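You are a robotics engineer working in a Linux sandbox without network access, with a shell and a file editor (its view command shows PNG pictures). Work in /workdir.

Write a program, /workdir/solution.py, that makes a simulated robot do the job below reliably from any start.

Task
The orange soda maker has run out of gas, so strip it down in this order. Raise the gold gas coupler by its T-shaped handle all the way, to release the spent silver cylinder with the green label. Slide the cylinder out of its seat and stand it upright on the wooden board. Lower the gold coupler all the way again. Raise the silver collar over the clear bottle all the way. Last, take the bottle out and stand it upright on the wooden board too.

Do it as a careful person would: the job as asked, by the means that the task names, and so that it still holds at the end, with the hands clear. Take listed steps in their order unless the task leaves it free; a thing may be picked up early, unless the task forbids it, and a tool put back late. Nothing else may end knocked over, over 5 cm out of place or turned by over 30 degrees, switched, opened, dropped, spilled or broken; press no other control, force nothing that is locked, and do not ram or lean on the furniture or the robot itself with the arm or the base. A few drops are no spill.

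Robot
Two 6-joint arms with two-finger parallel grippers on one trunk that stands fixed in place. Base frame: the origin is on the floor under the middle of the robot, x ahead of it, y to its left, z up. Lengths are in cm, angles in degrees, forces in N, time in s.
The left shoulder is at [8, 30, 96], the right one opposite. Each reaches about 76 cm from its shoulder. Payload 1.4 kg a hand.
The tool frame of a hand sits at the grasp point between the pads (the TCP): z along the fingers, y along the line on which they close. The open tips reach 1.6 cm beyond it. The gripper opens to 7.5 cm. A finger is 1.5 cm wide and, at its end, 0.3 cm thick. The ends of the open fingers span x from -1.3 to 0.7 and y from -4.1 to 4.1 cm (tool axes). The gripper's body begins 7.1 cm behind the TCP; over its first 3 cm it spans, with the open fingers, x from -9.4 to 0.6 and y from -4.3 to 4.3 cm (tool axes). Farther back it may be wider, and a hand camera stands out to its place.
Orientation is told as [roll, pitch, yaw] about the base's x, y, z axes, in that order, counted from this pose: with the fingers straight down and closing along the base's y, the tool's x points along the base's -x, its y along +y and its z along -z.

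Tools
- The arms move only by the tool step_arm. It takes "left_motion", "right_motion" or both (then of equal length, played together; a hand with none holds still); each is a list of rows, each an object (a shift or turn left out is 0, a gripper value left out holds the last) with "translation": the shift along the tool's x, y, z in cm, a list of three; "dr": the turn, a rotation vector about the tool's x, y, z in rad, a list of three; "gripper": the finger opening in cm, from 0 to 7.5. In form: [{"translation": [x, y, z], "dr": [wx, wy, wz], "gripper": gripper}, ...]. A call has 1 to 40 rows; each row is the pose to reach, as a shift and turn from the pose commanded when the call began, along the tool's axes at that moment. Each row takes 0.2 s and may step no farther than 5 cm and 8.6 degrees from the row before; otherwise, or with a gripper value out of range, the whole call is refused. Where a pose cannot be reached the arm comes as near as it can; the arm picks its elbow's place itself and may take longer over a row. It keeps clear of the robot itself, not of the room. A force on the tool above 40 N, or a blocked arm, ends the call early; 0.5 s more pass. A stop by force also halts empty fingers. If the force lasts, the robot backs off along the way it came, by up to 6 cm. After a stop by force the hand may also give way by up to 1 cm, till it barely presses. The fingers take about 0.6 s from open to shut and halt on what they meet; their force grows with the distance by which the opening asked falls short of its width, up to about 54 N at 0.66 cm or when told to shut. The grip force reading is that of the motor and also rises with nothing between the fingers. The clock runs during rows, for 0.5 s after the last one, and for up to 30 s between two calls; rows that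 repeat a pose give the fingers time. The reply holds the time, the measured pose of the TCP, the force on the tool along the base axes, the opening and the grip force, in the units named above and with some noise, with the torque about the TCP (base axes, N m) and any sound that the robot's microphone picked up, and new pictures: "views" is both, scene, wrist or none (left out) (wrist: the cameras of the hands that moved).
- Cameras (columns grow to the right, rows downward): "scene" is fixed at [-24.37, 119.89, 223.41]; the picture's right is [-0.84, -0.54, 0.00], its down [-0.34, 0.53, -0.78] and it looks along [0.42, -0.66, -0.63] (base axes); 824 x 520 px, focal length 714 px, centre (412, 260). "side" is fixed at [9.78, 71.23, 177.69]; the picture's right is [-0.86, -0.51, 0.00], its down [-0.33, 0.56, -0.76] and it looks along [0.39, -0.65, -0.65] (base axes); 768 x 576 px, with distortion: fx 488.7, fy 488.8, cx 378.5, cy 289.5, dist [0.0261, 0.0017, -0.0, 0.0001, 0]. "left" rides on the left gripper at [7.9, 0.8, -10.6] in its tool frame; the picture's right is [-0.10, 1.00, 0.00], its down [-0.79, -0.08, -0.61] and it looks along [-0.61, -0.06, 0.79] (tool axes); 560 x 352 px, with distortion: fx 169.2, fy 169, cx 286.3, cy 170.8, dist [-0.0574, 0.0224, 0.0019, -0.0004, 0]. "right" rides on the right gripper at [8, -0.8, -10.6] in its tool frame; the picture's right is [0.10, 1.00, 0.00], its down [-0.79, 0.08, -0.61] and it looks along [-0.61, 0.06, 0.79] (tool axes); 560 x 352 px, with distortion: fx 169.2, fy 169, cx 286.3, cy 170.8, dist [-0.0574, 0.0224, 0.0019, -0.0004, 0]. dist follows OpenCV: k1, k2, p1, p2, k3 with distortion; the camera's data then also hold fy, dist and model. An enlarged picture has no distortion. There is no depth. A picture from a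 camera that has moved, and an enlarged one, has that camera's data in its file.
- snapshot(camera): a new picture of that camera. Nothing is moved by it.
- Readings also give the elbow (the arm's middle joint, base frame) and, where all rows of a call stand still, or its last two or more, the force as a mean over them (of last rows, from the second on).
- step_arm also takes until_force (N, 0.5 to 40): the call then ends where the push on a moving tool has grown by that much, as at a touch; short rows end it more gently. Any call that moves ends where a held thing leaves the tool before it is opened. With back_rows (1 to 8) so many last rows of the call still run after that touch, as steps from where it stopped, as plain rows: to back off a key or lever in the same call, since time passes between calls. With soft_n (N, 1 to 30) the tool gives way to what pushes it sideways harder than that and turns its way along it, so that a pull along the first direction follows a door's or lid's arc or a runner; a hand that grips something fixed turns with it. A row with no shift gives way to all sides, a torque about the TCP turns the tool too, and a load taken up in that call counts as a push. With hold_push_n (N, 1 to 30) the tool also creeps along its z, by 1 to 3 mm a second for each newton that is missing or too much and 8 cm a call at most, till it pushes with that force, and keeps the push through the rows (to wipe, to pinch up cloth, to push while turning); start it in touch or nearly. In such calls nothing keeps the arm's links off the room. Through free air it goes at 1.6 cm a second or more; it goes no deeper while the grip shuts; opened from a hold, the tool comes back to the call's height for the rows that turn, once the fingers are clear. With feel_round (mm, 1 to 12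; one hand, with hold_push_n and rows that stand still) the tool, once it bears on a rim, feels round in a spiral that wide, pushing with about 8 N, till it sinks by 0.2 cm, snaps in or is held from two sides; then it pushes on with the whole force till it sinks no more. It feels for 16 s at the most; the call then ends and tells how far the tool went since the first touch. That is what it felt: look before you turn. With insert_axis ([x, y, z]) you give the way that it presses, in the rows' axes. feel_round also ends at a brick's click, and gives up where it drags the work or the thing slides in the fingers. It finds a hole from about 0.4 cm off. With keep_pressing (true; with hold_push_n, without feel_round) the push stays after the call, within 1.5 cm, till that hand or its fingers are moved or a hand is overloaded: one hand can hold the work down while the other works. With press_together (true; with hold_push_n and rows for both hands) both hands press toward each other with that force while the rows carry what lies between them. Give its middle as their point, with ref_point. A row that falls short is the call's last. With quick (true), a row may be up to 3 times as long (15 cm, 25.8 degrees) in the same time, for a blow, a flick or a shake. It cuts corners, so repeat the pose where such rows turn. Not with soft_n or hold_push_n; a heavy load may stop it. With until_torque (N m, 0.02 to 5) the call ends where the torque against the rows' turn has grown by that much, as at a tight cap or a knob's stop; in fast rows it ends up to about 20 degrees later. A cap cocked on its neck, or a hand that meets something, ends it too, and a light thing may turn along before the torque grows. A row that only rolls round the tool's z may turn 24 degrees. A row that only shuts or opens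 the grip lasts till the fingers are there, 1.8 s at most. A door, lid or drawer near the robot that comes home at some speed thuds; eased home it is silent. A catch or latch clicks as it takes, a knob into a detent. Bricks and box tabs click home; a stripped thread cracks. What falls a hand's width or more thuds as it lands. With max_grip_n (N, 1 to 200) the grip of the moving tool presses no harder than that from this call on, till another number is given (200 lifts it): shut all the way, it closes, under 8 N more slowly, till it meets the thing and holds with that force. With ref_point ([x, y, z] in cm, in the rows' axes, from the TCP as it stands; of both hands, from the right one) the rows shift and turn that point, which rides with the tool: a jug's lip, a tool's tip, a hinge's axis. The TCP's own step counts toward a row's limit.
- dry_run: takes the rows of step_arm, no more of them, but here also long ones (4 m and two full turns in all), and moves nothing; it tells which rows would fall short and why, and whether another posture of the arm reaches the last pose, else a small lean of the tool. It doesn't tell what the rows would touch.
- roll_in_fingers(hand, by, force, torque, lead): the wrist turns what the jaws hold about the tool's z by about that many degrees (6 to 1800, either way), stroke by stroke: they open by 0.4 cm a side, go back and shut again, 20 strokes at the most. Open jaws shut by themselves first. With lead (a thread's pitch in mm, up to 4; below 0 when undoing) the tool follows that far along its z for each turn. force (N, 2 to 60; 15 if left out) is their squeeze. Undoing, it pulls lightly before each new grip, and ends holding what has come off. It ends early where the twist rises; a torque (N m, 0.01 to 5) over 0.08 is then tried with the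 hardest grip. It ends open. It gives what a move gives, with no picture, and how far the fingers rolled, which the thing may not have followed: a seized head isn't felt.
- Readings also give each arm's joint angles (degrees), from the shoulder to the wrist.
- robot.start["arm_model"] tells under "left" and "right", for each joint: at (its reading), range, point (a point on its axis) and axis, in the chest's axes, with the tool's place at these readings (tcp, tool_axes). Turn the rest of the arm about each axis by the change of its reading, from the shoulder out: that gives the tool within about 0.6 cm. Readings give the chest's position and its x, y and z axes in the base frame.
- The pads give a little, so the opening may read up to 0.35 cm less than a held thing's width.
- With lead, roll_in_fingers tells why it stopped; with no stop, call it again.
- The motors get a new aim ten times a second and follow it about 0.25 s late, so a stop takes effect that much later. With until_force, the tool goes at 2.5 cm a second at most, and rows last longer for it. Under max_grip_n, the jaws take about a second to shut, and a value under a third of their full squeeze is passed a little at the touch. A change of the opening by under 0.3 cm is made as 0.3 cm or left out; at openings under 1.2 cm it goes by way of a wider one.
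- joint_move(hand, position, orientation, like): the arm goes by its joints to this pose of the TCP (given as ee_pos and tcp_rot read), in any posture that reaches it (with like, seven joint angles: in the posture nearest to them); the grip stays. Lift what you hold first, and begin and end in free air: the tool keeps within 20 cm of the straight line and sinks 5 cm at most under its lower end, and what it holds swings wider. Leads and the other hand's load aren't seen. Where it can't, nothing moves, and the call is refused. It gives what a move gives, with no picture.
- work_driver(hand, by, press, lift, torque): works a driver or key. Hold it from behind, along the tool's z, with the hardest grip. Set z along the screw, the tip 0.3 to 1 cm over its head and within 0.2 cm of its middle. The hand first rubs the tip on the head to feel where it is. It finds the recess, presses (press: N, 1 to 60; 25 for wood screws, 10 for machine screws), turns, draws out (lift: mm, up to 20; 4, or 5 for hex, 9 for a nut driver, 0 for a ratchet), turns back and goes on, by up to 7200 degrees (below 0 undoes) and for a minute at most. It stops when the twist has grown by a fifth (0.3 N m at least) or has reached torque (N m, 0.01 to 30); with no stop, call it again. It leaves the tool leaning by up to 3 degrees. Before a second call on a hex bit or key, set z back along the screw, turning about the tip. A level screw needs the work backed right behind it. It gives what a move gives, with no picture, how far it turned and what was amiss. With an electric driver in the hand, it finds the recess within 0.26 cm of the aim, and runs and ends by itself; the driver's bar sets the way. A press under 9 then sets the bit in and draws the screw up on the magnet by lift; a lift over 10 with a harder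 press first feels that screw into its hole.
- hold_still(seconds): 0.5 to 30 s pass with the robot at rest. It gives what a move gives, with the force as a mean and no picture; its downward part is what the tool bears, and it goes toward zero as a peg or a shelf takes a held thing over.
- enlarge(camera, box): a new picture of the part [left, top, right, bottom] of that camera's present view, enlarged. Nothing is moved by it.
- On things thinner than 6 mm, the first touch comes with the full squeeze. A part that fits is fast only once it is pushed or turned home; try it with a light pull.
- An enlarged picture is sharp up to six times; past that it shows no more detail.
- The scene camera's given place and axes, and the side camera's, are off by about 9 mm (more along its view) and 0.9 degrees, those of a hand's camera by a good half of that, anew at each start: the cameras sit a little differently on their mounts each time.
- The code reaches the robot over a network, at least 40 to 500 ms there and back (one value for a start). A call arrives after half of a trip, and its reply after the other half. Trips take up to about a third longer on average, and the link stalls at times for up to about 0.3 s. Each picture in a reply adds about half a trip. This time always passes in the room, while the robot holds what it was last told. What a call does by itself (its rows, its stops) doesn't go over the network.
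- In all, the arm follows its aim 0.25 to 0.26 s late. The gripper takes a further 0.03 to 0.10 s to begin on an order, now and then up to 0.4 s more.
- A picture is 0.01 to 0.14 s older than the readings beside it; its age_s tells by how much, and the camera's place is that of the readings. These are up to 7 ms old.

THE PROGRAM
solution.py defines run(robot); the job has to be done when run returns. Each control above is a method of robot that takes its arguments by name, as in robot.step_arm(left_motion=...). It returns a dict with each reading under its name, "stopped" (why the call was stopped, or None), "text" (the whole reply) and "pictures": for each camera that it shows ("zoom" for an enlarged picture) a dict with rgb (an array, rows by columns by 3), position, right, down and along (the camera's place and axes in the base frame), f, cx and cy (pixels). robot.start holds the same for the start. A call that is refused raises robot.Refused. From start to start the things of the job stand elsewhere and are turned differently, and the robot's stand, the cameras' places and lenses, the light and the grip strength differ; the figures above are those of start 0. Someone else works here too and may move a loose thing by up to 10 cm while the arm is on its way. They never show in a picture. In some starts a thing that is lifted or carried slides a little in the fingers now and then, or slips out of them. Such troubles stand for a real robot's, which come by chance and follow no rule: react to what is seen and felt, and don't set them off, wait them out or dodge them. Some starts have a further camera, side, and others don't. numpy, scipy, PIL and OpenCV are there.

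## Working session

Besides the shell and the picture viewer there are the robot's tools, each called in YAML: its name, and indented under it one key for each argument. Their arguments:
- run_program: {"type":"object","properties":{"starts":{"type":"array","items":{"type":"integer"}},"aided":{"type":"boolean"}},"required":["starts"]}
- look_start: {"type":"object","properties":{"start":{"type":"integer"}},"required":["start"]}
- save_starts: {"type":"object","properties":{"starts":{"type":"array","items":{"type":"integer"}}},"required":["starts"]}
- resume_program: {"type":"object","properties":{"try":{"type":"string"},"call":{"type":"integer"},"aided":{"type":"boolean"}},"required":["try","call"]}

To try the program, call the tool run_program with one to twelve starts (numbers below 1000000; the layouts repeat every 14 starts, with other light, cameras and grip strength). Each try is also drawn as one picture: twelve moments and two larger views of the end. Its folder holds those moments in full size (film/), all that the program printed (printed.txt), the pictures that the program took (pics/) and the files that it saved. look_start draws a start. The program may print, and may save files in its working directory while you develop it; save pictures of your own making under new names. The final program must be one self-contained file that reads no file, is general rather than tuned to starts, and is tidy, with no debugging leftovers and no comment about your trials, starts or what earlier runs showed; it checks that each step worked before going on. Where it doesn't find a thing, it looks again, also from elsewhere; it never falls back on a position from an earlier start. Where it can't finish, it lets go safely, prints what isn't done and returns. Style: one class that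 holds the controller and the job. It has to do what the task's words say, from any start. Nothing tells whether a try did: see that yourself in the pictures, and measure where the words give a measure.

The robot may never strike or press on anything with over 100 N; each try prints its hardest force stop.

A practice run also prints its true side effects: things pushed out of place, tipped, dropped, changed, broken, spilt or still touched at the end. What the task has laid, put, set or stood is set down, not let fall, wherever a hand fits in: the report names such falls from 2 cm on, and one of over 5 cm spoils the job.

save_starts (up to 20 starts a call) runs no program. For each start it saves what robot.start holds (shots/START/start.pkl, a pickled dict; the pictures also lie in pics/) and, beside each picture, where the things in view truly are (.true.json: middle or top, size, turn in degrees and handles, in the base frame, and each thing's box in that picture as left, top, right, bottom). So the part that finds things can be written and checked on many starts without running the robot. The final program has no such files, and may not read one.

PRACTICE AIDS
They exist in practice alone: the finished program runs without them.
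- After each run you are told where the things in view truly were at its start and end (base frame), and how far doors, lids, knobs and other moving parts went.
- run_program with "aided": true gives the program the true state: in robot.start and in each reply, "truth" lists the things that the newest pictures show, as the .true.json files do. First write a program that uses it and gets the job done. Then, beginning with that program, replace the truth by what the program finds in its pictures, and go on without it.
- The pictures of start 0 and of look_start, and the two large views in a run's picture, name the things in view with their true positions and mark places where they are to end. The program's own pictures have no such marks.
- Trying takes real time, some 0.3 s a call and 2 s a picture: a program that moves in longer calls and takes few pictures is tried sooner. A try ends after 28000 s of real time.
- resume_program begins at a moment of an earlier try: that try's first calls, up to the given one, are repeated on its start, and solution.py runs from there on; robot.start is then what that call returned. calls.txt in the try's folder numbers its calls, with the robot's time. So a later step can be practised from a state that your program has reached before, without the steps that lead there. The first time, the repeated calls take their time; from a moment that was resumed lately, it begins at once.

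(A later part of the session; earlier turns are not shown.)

View /workdir/m0.png

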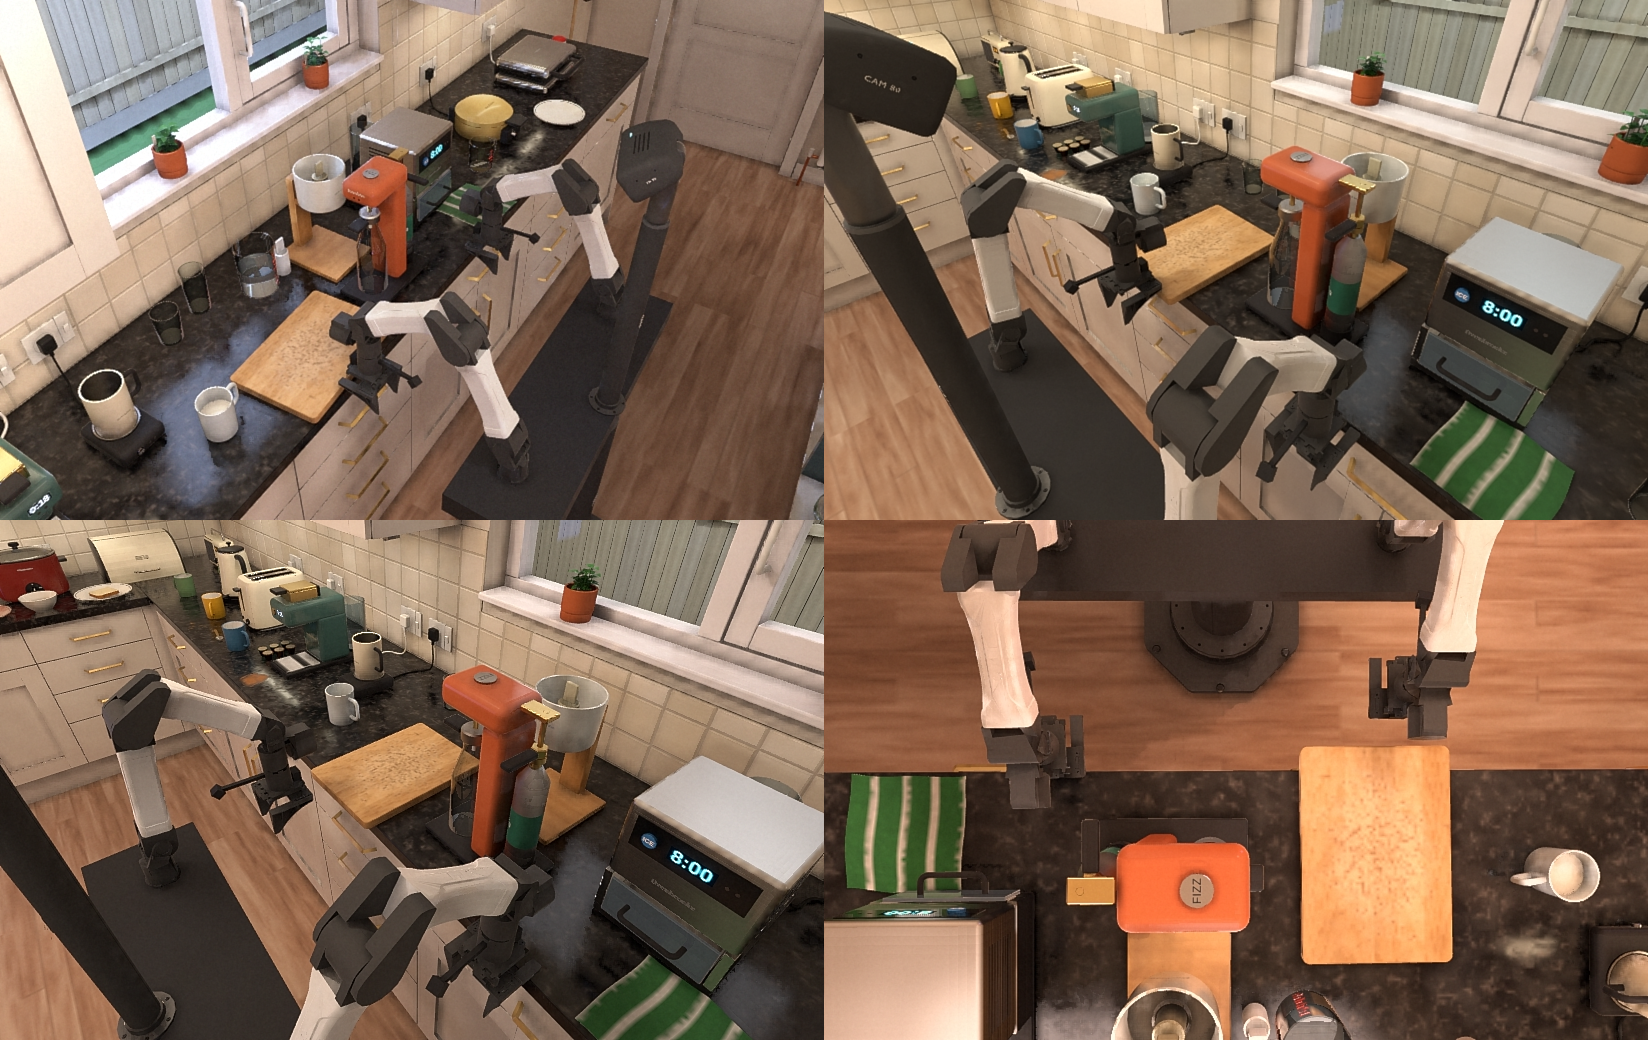

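View /workdir/m1.png

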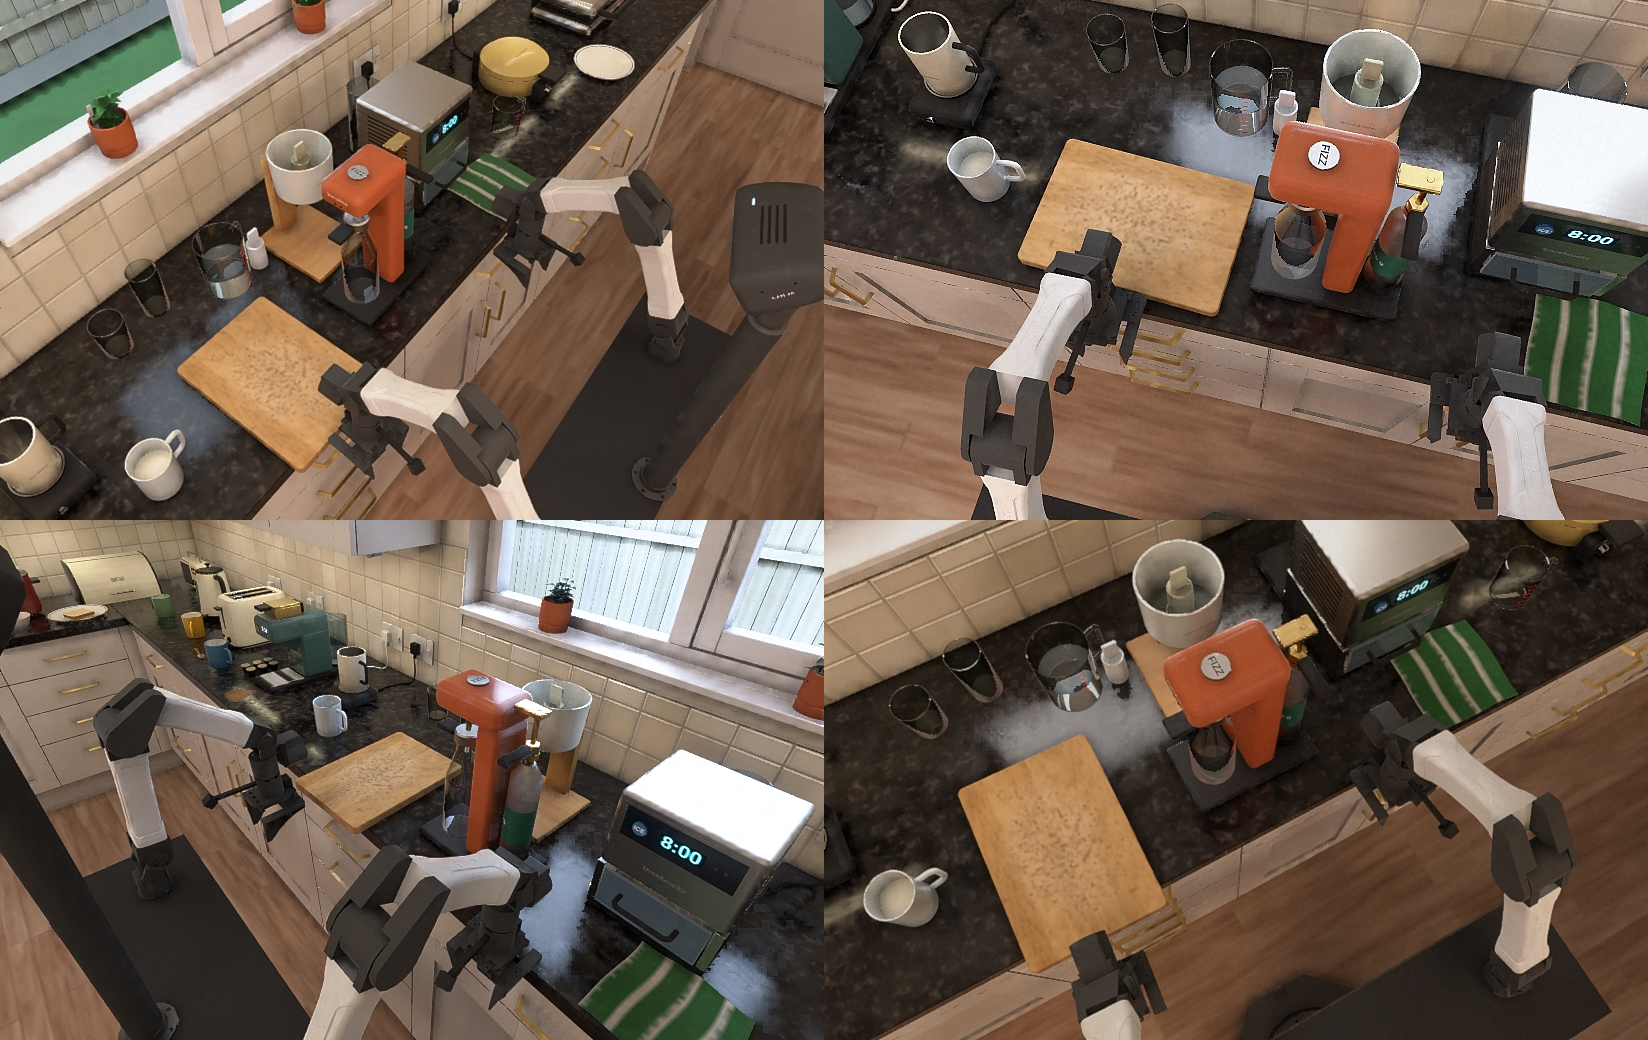

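View /workdir/m2.png

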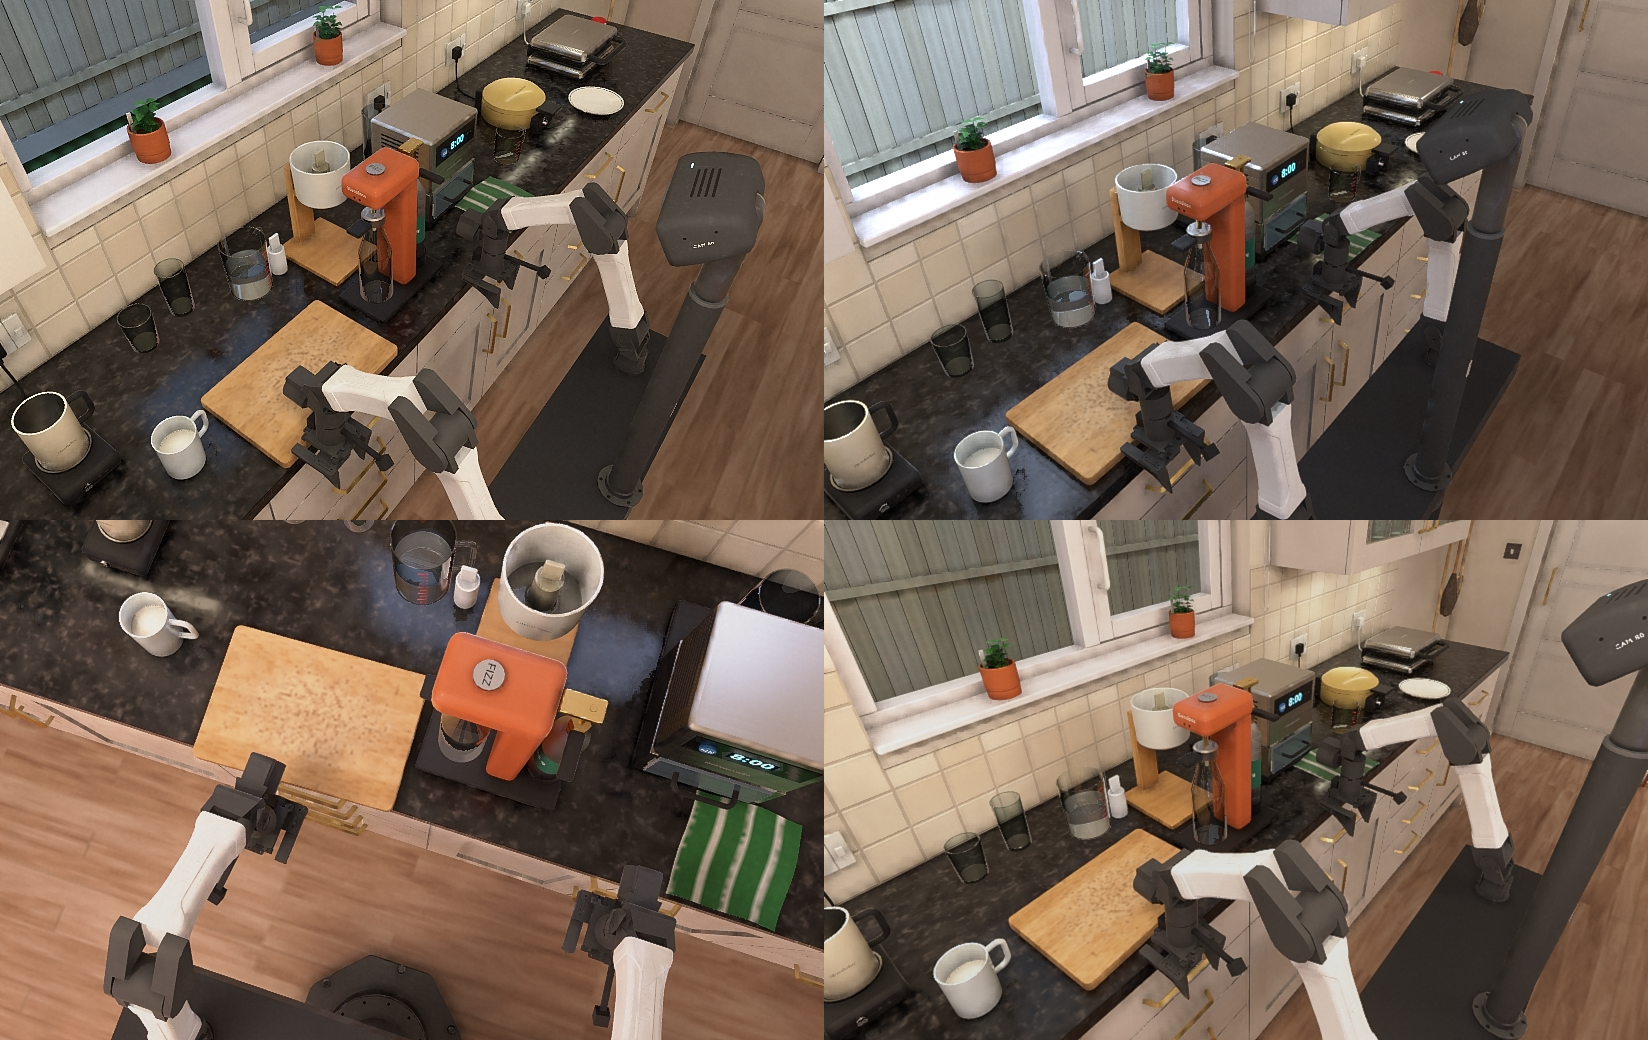

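```bash
cd /workdir; cat > solution.py <<'E'
import numpy as np
def proj(c,p):
    d=np.array(p)-c['position']
    return c['cx']+c['f']*d@c['right']/(d@c['along']), c['cy']+c['f']*d@c['down']/(d@c['along'])
def run(robot):
    T={t['name']:t for t in (robot.start['truth'] if isinstance(robot.start['truth'],list) else robot.start['truth']['things'])}
    print(type(robot.start['truth']), list(robot.start.keys()))
    m=np.array(T['soda maker']['centre'])
    for cam in ('scene','side'):
        if cam not in robot.start['pictures']: continue
        c=robot.start['pictures'][cam]
        for p,r in ((m,24),(m+[0,-8,10],11),(m+[0,8,6],11),(m+[0,0,-14],14)):
            u,v=proj(c,p); s=r*c['f']/np.linalg.norm(p-c['position'])
            r=robot.enlarge(camera=cam,box=[int(u-s),int(v-s),int(u+s),int(v+s)])
            print({k:(v if k!='rgb' else v.shape) for k,v in r['pictures']['zoom'].items()}, r.get('time'), r['text'])
E
```

```text
(no output)
```

run_program:
  starts: [1,5]
  aided: true

```text
start 1: the program ran to its end; ended at 5 s after 8 calls; force stops 0; side effects: none; picture: runs/002_start1/film.png
truly, at the start (base frame, cm): gas coupler middle [55.7, -17.5, 121.3], slid to -0.0 (shut 0.0, open 5.2); gas cylinder middle [58.0, -17.5, 106.2], turned 180.0 degrees; wooden board middle [56.6, 26.9, 92.1], turned 179.0 degrees; soda maker collar middle [58.0, -1.6, 116.6], slid to 4.5 (shut 0.0, open 4.5); soda bottle middle [58.0, -2.8, 103.8], turned 180.0 degrees; dish cloth middle [53.2, -53.2, 91.1], its own corners [[43.8, -43.4, 91.1], [43.3, -62.1, 91.1], [62.1, -62.7, 91.1], [62.6, -44.1, 91.1]], 100% lying open; cutlery drawer middle [65.7, 23.0, 77.1], slid to 0.0 (shut 0.0, open 41.0); candle drawer middle [65.4, -42.0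, 76.9], slid to 0.0 (shut 0.0, open 41.0); ice drawer middle [68.0, -43.0, 95.5], slid to 0.0 (shut 0.0, open 14.0); soda maker middle [58.0, -9.0, 109.5], turned 180.0 degrees; ice button middle [62.5, -37.0, 113.0], slid to -0.0 (shut 0.0, open 0.2); milk jug middle [60.3, 52.1, 96.0], turned -80.0 degrees; wrapping drawer middle [65.7, 23.0, 61.2], slid to 0.0 (shut 0.0, open 41.0)
truly, at the end (base frame, cm): gas coupler middle [55.7, -17.5, 121.3], slid to -0.0 (shut 0.0, open 5.2); gas cylinder middle [58.0, -17.5, 106.2], turned 180.0 degrees; wooden board middle [56.6, 26.9, 92.1], turned 179.0 degrees; soda maker collar middle [58.0, -1.6, 116.6], slid to 4.5 (shut 0.0, open 4.5); soda bottle middle [58.0, -2.8, 103.8], turned 180.0 degrees; dish cloth middle [53.2, -53.2, 91.1], its own corners [[43.8, -43.4, 91.1], [43.3, -62.1, 91.1], [62.1, -62.7, 91.1], [62.6, -44.1, 91.1]], 100% lying open; cutlery drawer middle [65.7, 23.0, 77.1], slid to 0.0 (shut 0.0, open 41.0); candle drawer middle [65.4, -42.0, 76.9], slid to 0.0 (shut 0.0, open 41.0); ice drawer middle [68.0, -43.0, 95.5], slid to 0.0 (shut 0.0, open 14.0); soda maker middle [58.0, -9.0, 109.5], turned 180.0 degrees; ice button middle [62.5, -37.0, 113.0], slid to -0.0 (shut 0.0, open 0.2); milk jug middle [60.3, 52.1, 96.0], turned -80.0 degrees; wrapping drawer middle [65.7, 23.0, 61.2], slid to 0.0 (shut 0.0, open 41.0)
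truly, parts that move: gas coupler slides from 0 (shut) to 52 (open) mm: -0 at the start, -0 to -0 on the way, -0 at the end; soda maker collar slides from 0 (shut) to 45 (open) mm: 45 at the start, 45 to 45 on the way, 45 at the end; cutlery drawer slides from 0 (shut) to 410 (open) mm: 0 at the start, 0 to 0 on the way, 0 at the end; candle drawer slides from 0 (shut) to 410 (open) mm: 0 at the start, 0 to 0 on the way, 0 at the end; ice drawer slides from 0 (shut) to 140 (open) mm: 0 at the start, 0 to 0 on the way, 0 at the end; ice button slides from 0 (shut) to 2 (open) mm: -0 at the start, -0 to -0 on the way, -0 at the end; wrapping drawer slides from 0 (shut) to 410 (open) mm: 0 at the start, 0 to 0 on the way, 0 at the end
', 'truth', 'pictures', 'arm_model']
{'position': array([ -6.02, -54.82, 165.87]), 'right': array([ 0.7337, -0.6795,  0.    ]), 'down': array([-0.4089, -0.4415, -0.7987]), 'along': array([ 0.5427,  0.586 , -0.6018]), 'f': 1052.0, 'cx': 239.4, 'cy': 276.6, 'age_s': 0.073, 'rgb': (520, 824, 3)} None 2.21 times; it has an f, cx and cy of its own
{'position': array([ -6.02, -54.82, 165.87]), 'right': array([ 0.7337, -0.6795,  0.    ]), 'down': array([-0.4089, -0.4415, -0.7987]), 'along': array([ 0.5427,  0.586 , -0.6018]), 'f': 2077.5, 'cx': -105.8, 'cy': 406.4, 'age_s': 0.089, 'rgb': (520, 824, 3)} None 4.37 times; it has an f, cx and cy of its own
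{'position': array([ -6.02, -54.82, 165.87]), 'right': array([ 0.7337, -0.6795,  0.    ]), 'down': array([-0.4089, -0.4415, -0.7987]), 'along': array([ 0.5427,  0.586 , -0.6018]), 'f': 2310.5, 'cx': 166.6, 'cy': 495.7, 'age_s': 0.077, 'rgb': (520, 824, 3)} None 4.86 times; it has an f, cx and cy of its own
{'position': array([ -6.02, -54.82, 165.87]), 'right': array([ 0.7337, -0.6795,  0.    ]), 'down': array([-0.4089, -0.4415, -0.7987]), 'along': array([ 0.5427,  0.586 , -0.6018]), 'f': 1962.1, 'cx': 114.9, 'cy': 78.4, 'age_s': 0.076, 'rgb': (520, 824, 3)} None 4.13 times; it has an f, cx and cy of its own
{'position': array([ 17.19,  80.19, 165.93]), 'right': array([-0.9358, -0.3525,  0.    ]), 'down': array([-0.1934,  0.5134, -0.8361]), 'along': array([ 0.2947, -0.7824, -0.5486]), 'f': 1360.4, 'cx': 466.1, 'cy': 367.4, 'age_s': 0.079, 'rgb': (576, 768, 3)} None 2.80 times; it has an f, cx and cy of its own
{'position': array([ 17.19,  80.19, 165.93]), 'right': array([-0.9358, -0.3525,  0.    ]), 'down': array([-0.1934,  0.5134, -0.8361]), 'along': array([ 0.2947, -0.7824, -0.5486]), 'f': 3018.4, 'cx': 489.4, 'cy': 796.5, 'age_s': 0.065, 'rgb': (576, 768, 3)} None 6.21 times; it has an f, cx and cy of its own
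{'position': array([ 17.19,  80.19, 165.93]), 'right': array([-0.9358, -0.3525,  0.    ]), 'down': array([-0.1934,  0.5134, -0.8361]), 'along': array([ 0.2947, -0.7824, -0.5486]), 'f': 2719.8, 'cx': 638.2, 'cy': 483.5, 'age_s': 0.08, 'rgb': (576, 768, 3)} None 5.60 times; it has an f, cx and cy of its own
{'position': array([ 17.19,  80.19, 165.93]), 'right': array([-0.9358, -0.3525,  0.    ]), 'down': array([-0.1934,  0.5134, -0.8361]), 'along': array([ 0.2947, -0.7824, -0.5486]), 'f': 2499.8, 'cx': 527.8, 'cy': 182.5, 'age_s': 0.082, 'rgb': (576, 768, 3)} None 5.15 times; it has an f, cx and cy of its own

start 5: the program ran to its end; ended at 2 s after 8 calls; force stops 0; side effects: none; picture: runs/002_start5/film.png
truly, at the start (base frame, cm): gas coupler middle [60.7, -12.5, 121.3], slid to -0.0 (shut 0.0, open 5.2); gas cylinder middle [63.0, -12.5, 106.2], turned 180.0 degrees; wooden board middle [63.3, 30.1, 92.1], turned 87.0 degrees; soda maker collar middle [63.0, 3.4, 116.6], slid to 4.5 (shut 0.0, open 4.5); soda bottle middle [63.0, 2.2, 103.8], turned 180.0 degrees; dish cloth middle [58.2, -48.2, 91.1], its own corners [[48.8, -38.4, 91.1], [48.3, -57.1, 91.1], [67.1, -57.7, 91.1], [67.6, -39.1, 91.1]], 100% lying open; cutlery drawer middle [70.7, 28.0, 77.1], slid to 0.0 (shut 0.0, open 41.0); candle drawer middle [70.4, -37.0, 76.9], slid to 0.0 (shut 0.0, open 41.0); ice drawer middle [73.0, -38.0, 95.5], slid to 0.0 (shut 0.0, open 14.0); ice button middle [67.5, -32.0, 113.0], slid to -0.0 (shut 0.0, open 0.2); milk jug middle [65.3, 57.1, 96.0], turned -80.0 degrees; wrapping drawer middle [70.7, 28.0, 61.2], slid to 0.0 (shut 0.0, open 41.0); soda maker middle [63.0, -4.0, 109.5], turned 180.0 degrees; ice maker middle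 [84.0, -38.0, 104.5], turned -90.0 degrees
truly, at the end (base frame, cm): gas coupler middle [60.7, -12.5, 121.3], slid to -0.0 (shut 0.0, open 5.2); gas cylinder middle [63.0, -12.5, 106.2], turned 180.0 degrees; wooden board middle [63.3, 30.1, 92.1], turned 87.0 degrees; soda maker collar middle [63.0, 3.4, 116.6], slid to 4.5 (shut 0.0, open 4.5); soda bottle middle [63.0, 2.2, 103.8], turned 180.0 degrees; dish cloth middle [58.2, -48.2, 91.1], its own corners [[48.8, -38.4, 91.1], [48.3, -57.1, 91.1], [67.1, -57.7, 91.1], [67.6, -39.1, 91.1]], 100% lying open; cutlery drawer middle [70.7, 28.0, 77.1], slid to 0.0 (shut 0.0, open 41.0); candle drawer middle [70.4, -37.0, 76.9], slid to 0.0 (shut 0.0, open 41.0); ice drawer middle [73.0, -38.0, 95.5], slid to 0.0 (shut 0.0, open 14.0); ice button middle [67.5, -32.0, 113.0], slid to -0.0 (shut 0.0, open 0.2); milk jug middle [65.3, 57.1, 96.0], turned -80.0 degrees; wrapping drawer middle [70.7, 28.0, 61.2], slid to 0.0 (shut 0.0, open 41.0); soda maker middle [63.0, -4.0, 109.5], turned 180.0 degrees; ice maker middle [84.0, -38.0, 104.5], turned -90.0 degrees
truly, parts that move: gas coupler slides from 0 (shut) to 52 (open) mm: -0 at the start, -0 to -0 on the way, -0 at the end; soda maker collar slides from 0 (shut) to 45 (open) mm: 45 at the start, 45 to 45 on the way, 45 at the end; cutlery drawer slides from 0 (shut) to 410 (open) mm: 0 at the start, 0 to 0 on the way, 0 at the end; candle drawer slides from 0 (shut) to 410 (open) mm: 0 at the start, 0 to 0 on the way, 0 at the end; ice drawer slides from 0 (shut) to 140 (open) mm: 0 at the start, 0 to 0 on the way, 0 at the end; ice button slides from 0 (shut) to 2 (open) mm: -0 at the start, -0 to -0 on the way, -0 at the end; wrapping drawer slides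 from 0 (shut) to 410 (open) mm: 0 at the start, 0 to 0 on the way, 0 at the end
'chest axes', 'truth', 'pictures', 'arm_model']
{'position': array([ 17.16,   0.7 , 207.62]), 'right': array([ 0.222, -0.975,  0.   ]), 'down': array([-0.904 , -0.2058, -0.3747]), 'along': array([ 0.3653,  0.0832, -0.9272]), 'f': 1175.5, 'cx': 250.7, 'cy': 301.1, 'age_s': 0.081, 'rgb': (520, 824, 3)} None 1.65 times; it has an f, cx and cy of its own
{'position': array([ 17.16,   0.7 , 207.62]), 'right': array([ 0.222, -0.975,  0.   ]), 'down': array([-0.904 , -0.2058, -0.3747]), 'along': array([ 0.3653,  0.0832, -0.9272]), 'f': 2366.0, 'cx': -132.8, 'cy': 404.1, 'age_s': 0.07, 'rgb': (520, 824, 3)} None 3.31 times; it has an f, cx and cy of its own
{'position': array([ 17.16,   0.7 , 207.62]), 'right': array([ 0.222, -0.975,  0.   ]), 'down': array([-0.904 , -0.2058, -0.3747]), 'along': array([ 0.3653,  0.0832, -0.9272]), 'f': 2427.8, 'cx': 248.9, 'cy': 441.8, 'age_s': 0.084, 'rgb': (520, 824, 3)} None 3.40 times; it has an f, cx and cy of its own
{'position': array([ 17.16,   0.7 , 207.62]), 'right': array([ 0.222, -0.975,  0.   ]), 'down': array([-0.904 , -0.2058, -0.3747]), 'along': array([ 0.3653,  0.0832, -0.9272]), 'f': 2251.3, 'cx': 136.2, 'cy': 233.2, 'age_s': 0.097, 'rgb': (520, 824, 3)} None 3.15 times; it has an f, cx and cy of its own
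{'position': array([ 19.52,  73.57, 181.81]), 'right': array([-0.912 , -0.4101,  0.    ]), 'down': array([-0.2815,  0.626 , -0.7272]), 'along': array([ 0.2983, -0.6632, -0.6864]), 'f': 1379.3, 'cx': 479.3, 'cy': 388.9, 'age_s': 0.083, 'rgb': (576, 768, 3)} None 2.86 times; it has an f, cx and cy of its own
{'position': array([ 19.52,  73.57, 181.81]), 'right': array([-0.912 , -0.4101,  0.    ]), 'down': array([-0.2815,  0.626 , -0.7272]), 'along': array([ 0.2983, -0.6632, -0.6864]), 'f': 3030.8, 'cx': 509.4, 'cy': 842.5, 'age_s': 0.073, 'rgb': (576, 768, 3)} None 6.28 times; it has an f, cx and cy of its own
{'position': array([ 19.52,  73.57, 181.81]), 'right': array([-0.912 , -0.4101,  0.    ]), 'down': array([-0.2815,  0.626 , -0.7272]), 'along': array([ 0.2983, -0.6632, -0.6864]), 'f': 2782.9, 'cx': 683.4, 'cy': 492.3, 'age_s': 0.096, 'rgb': (576, 768, 3)} None 5.77 times; it has an f, cx and cy of its own
{'position': array([ 19.52,  73.57, 181.81]), 'right': array([-0.912 , -0.4101,  0.    ]), 'down': array([-0.2815,  0.626 , -0.7272]), 'along': array([ 0.2983, -0.6632, -0.6864]), 'f': 2553.5, 'cx': 547.7, 'cy': 250.8, 'age_s': 0.065, 'rgb': (576, 768, 3)} None 5.29 times; it has an f, cx and cy of its own
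```

```bash
cd /workdir; ls -R runs | head -60; cat runs/002_start1/calls.txt; cat > mont.py <<'E'
import sys
from PIL import Image
def mont(files,out,cols=2,scale=1.0):
    ims=[Image.open(f).convert('RGB') for f in files]
    if scale!=1: ims=[i.resize((int(i.width*scale),int(i.height*scale)),Image.LANCZOS) for i in ims]
    w=max(i.width for i in ims);h=max(i.height for i in ims)
    W=Image.new('RGB',(w*cols,h*((len(ims)+cols-1)//cols)))
    for k,i in enumerate(ims): W.paste(i,((k%cols)*w,(k//cols)*h))
    W.save(out)
if __name__=='__main__':
    mont(sys.argv[4:],sys.argv[1],int(sys.argv[2]),float(sys.argv[3]))
E
python3 mont.py a.png 2 1 $(ls runs/002_start1/pics/*zoom*.png | head -4); python3 mont.py b.png 2 1 $(ls runs/002_start1/pics/*zoom*.png | tail -4);python3 mont.py c.png 2 1 $(ls runs/002_start5/pics/*zoom*.png | head -4)
```

```text
runs:
002_start1
002_start5

runs/002_start1:
calls.txt
film
film.png
pics
printed.txt
solution.py

runs/002_start1/film:
00_0s.png
01_0s.png
02_0s.png
03_0s.png
04_0s.png
05_0s.png
06_5s.png
07_5s.png
08_5s.png
09_5s.png
10_5s.png
11_5s.png

runs/002_start1/pics:
000_left.json
000_left.png
000_right.json
000_right.png
000_scene.json
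000_scene.png
000_side.json
000_side.png
001_zoom.json
001_zoom.png
002_zoom.json
002_zoom.png
003_zoom.json
003_zoom.png
004_zoom.json
004_zoom.png
005_zoom.json
005_zoom.png
006_zoom.json
006_zoom.png
007_zoom.json
007_zoom.png
008_zoom.json
008_zoom.png

runs/002_start5:
calls.txt
film
film.png
pics
printed.txt
solution.py

1 0.3 s enlarge
2 0.9 s enlarge
3 1.6 s enlarge
4 2.3 s enlarge
5 2.9 s enlarge
6 3.5 s enlarge
7 4.2 s enlarge
8 4.8 s enlarge
```

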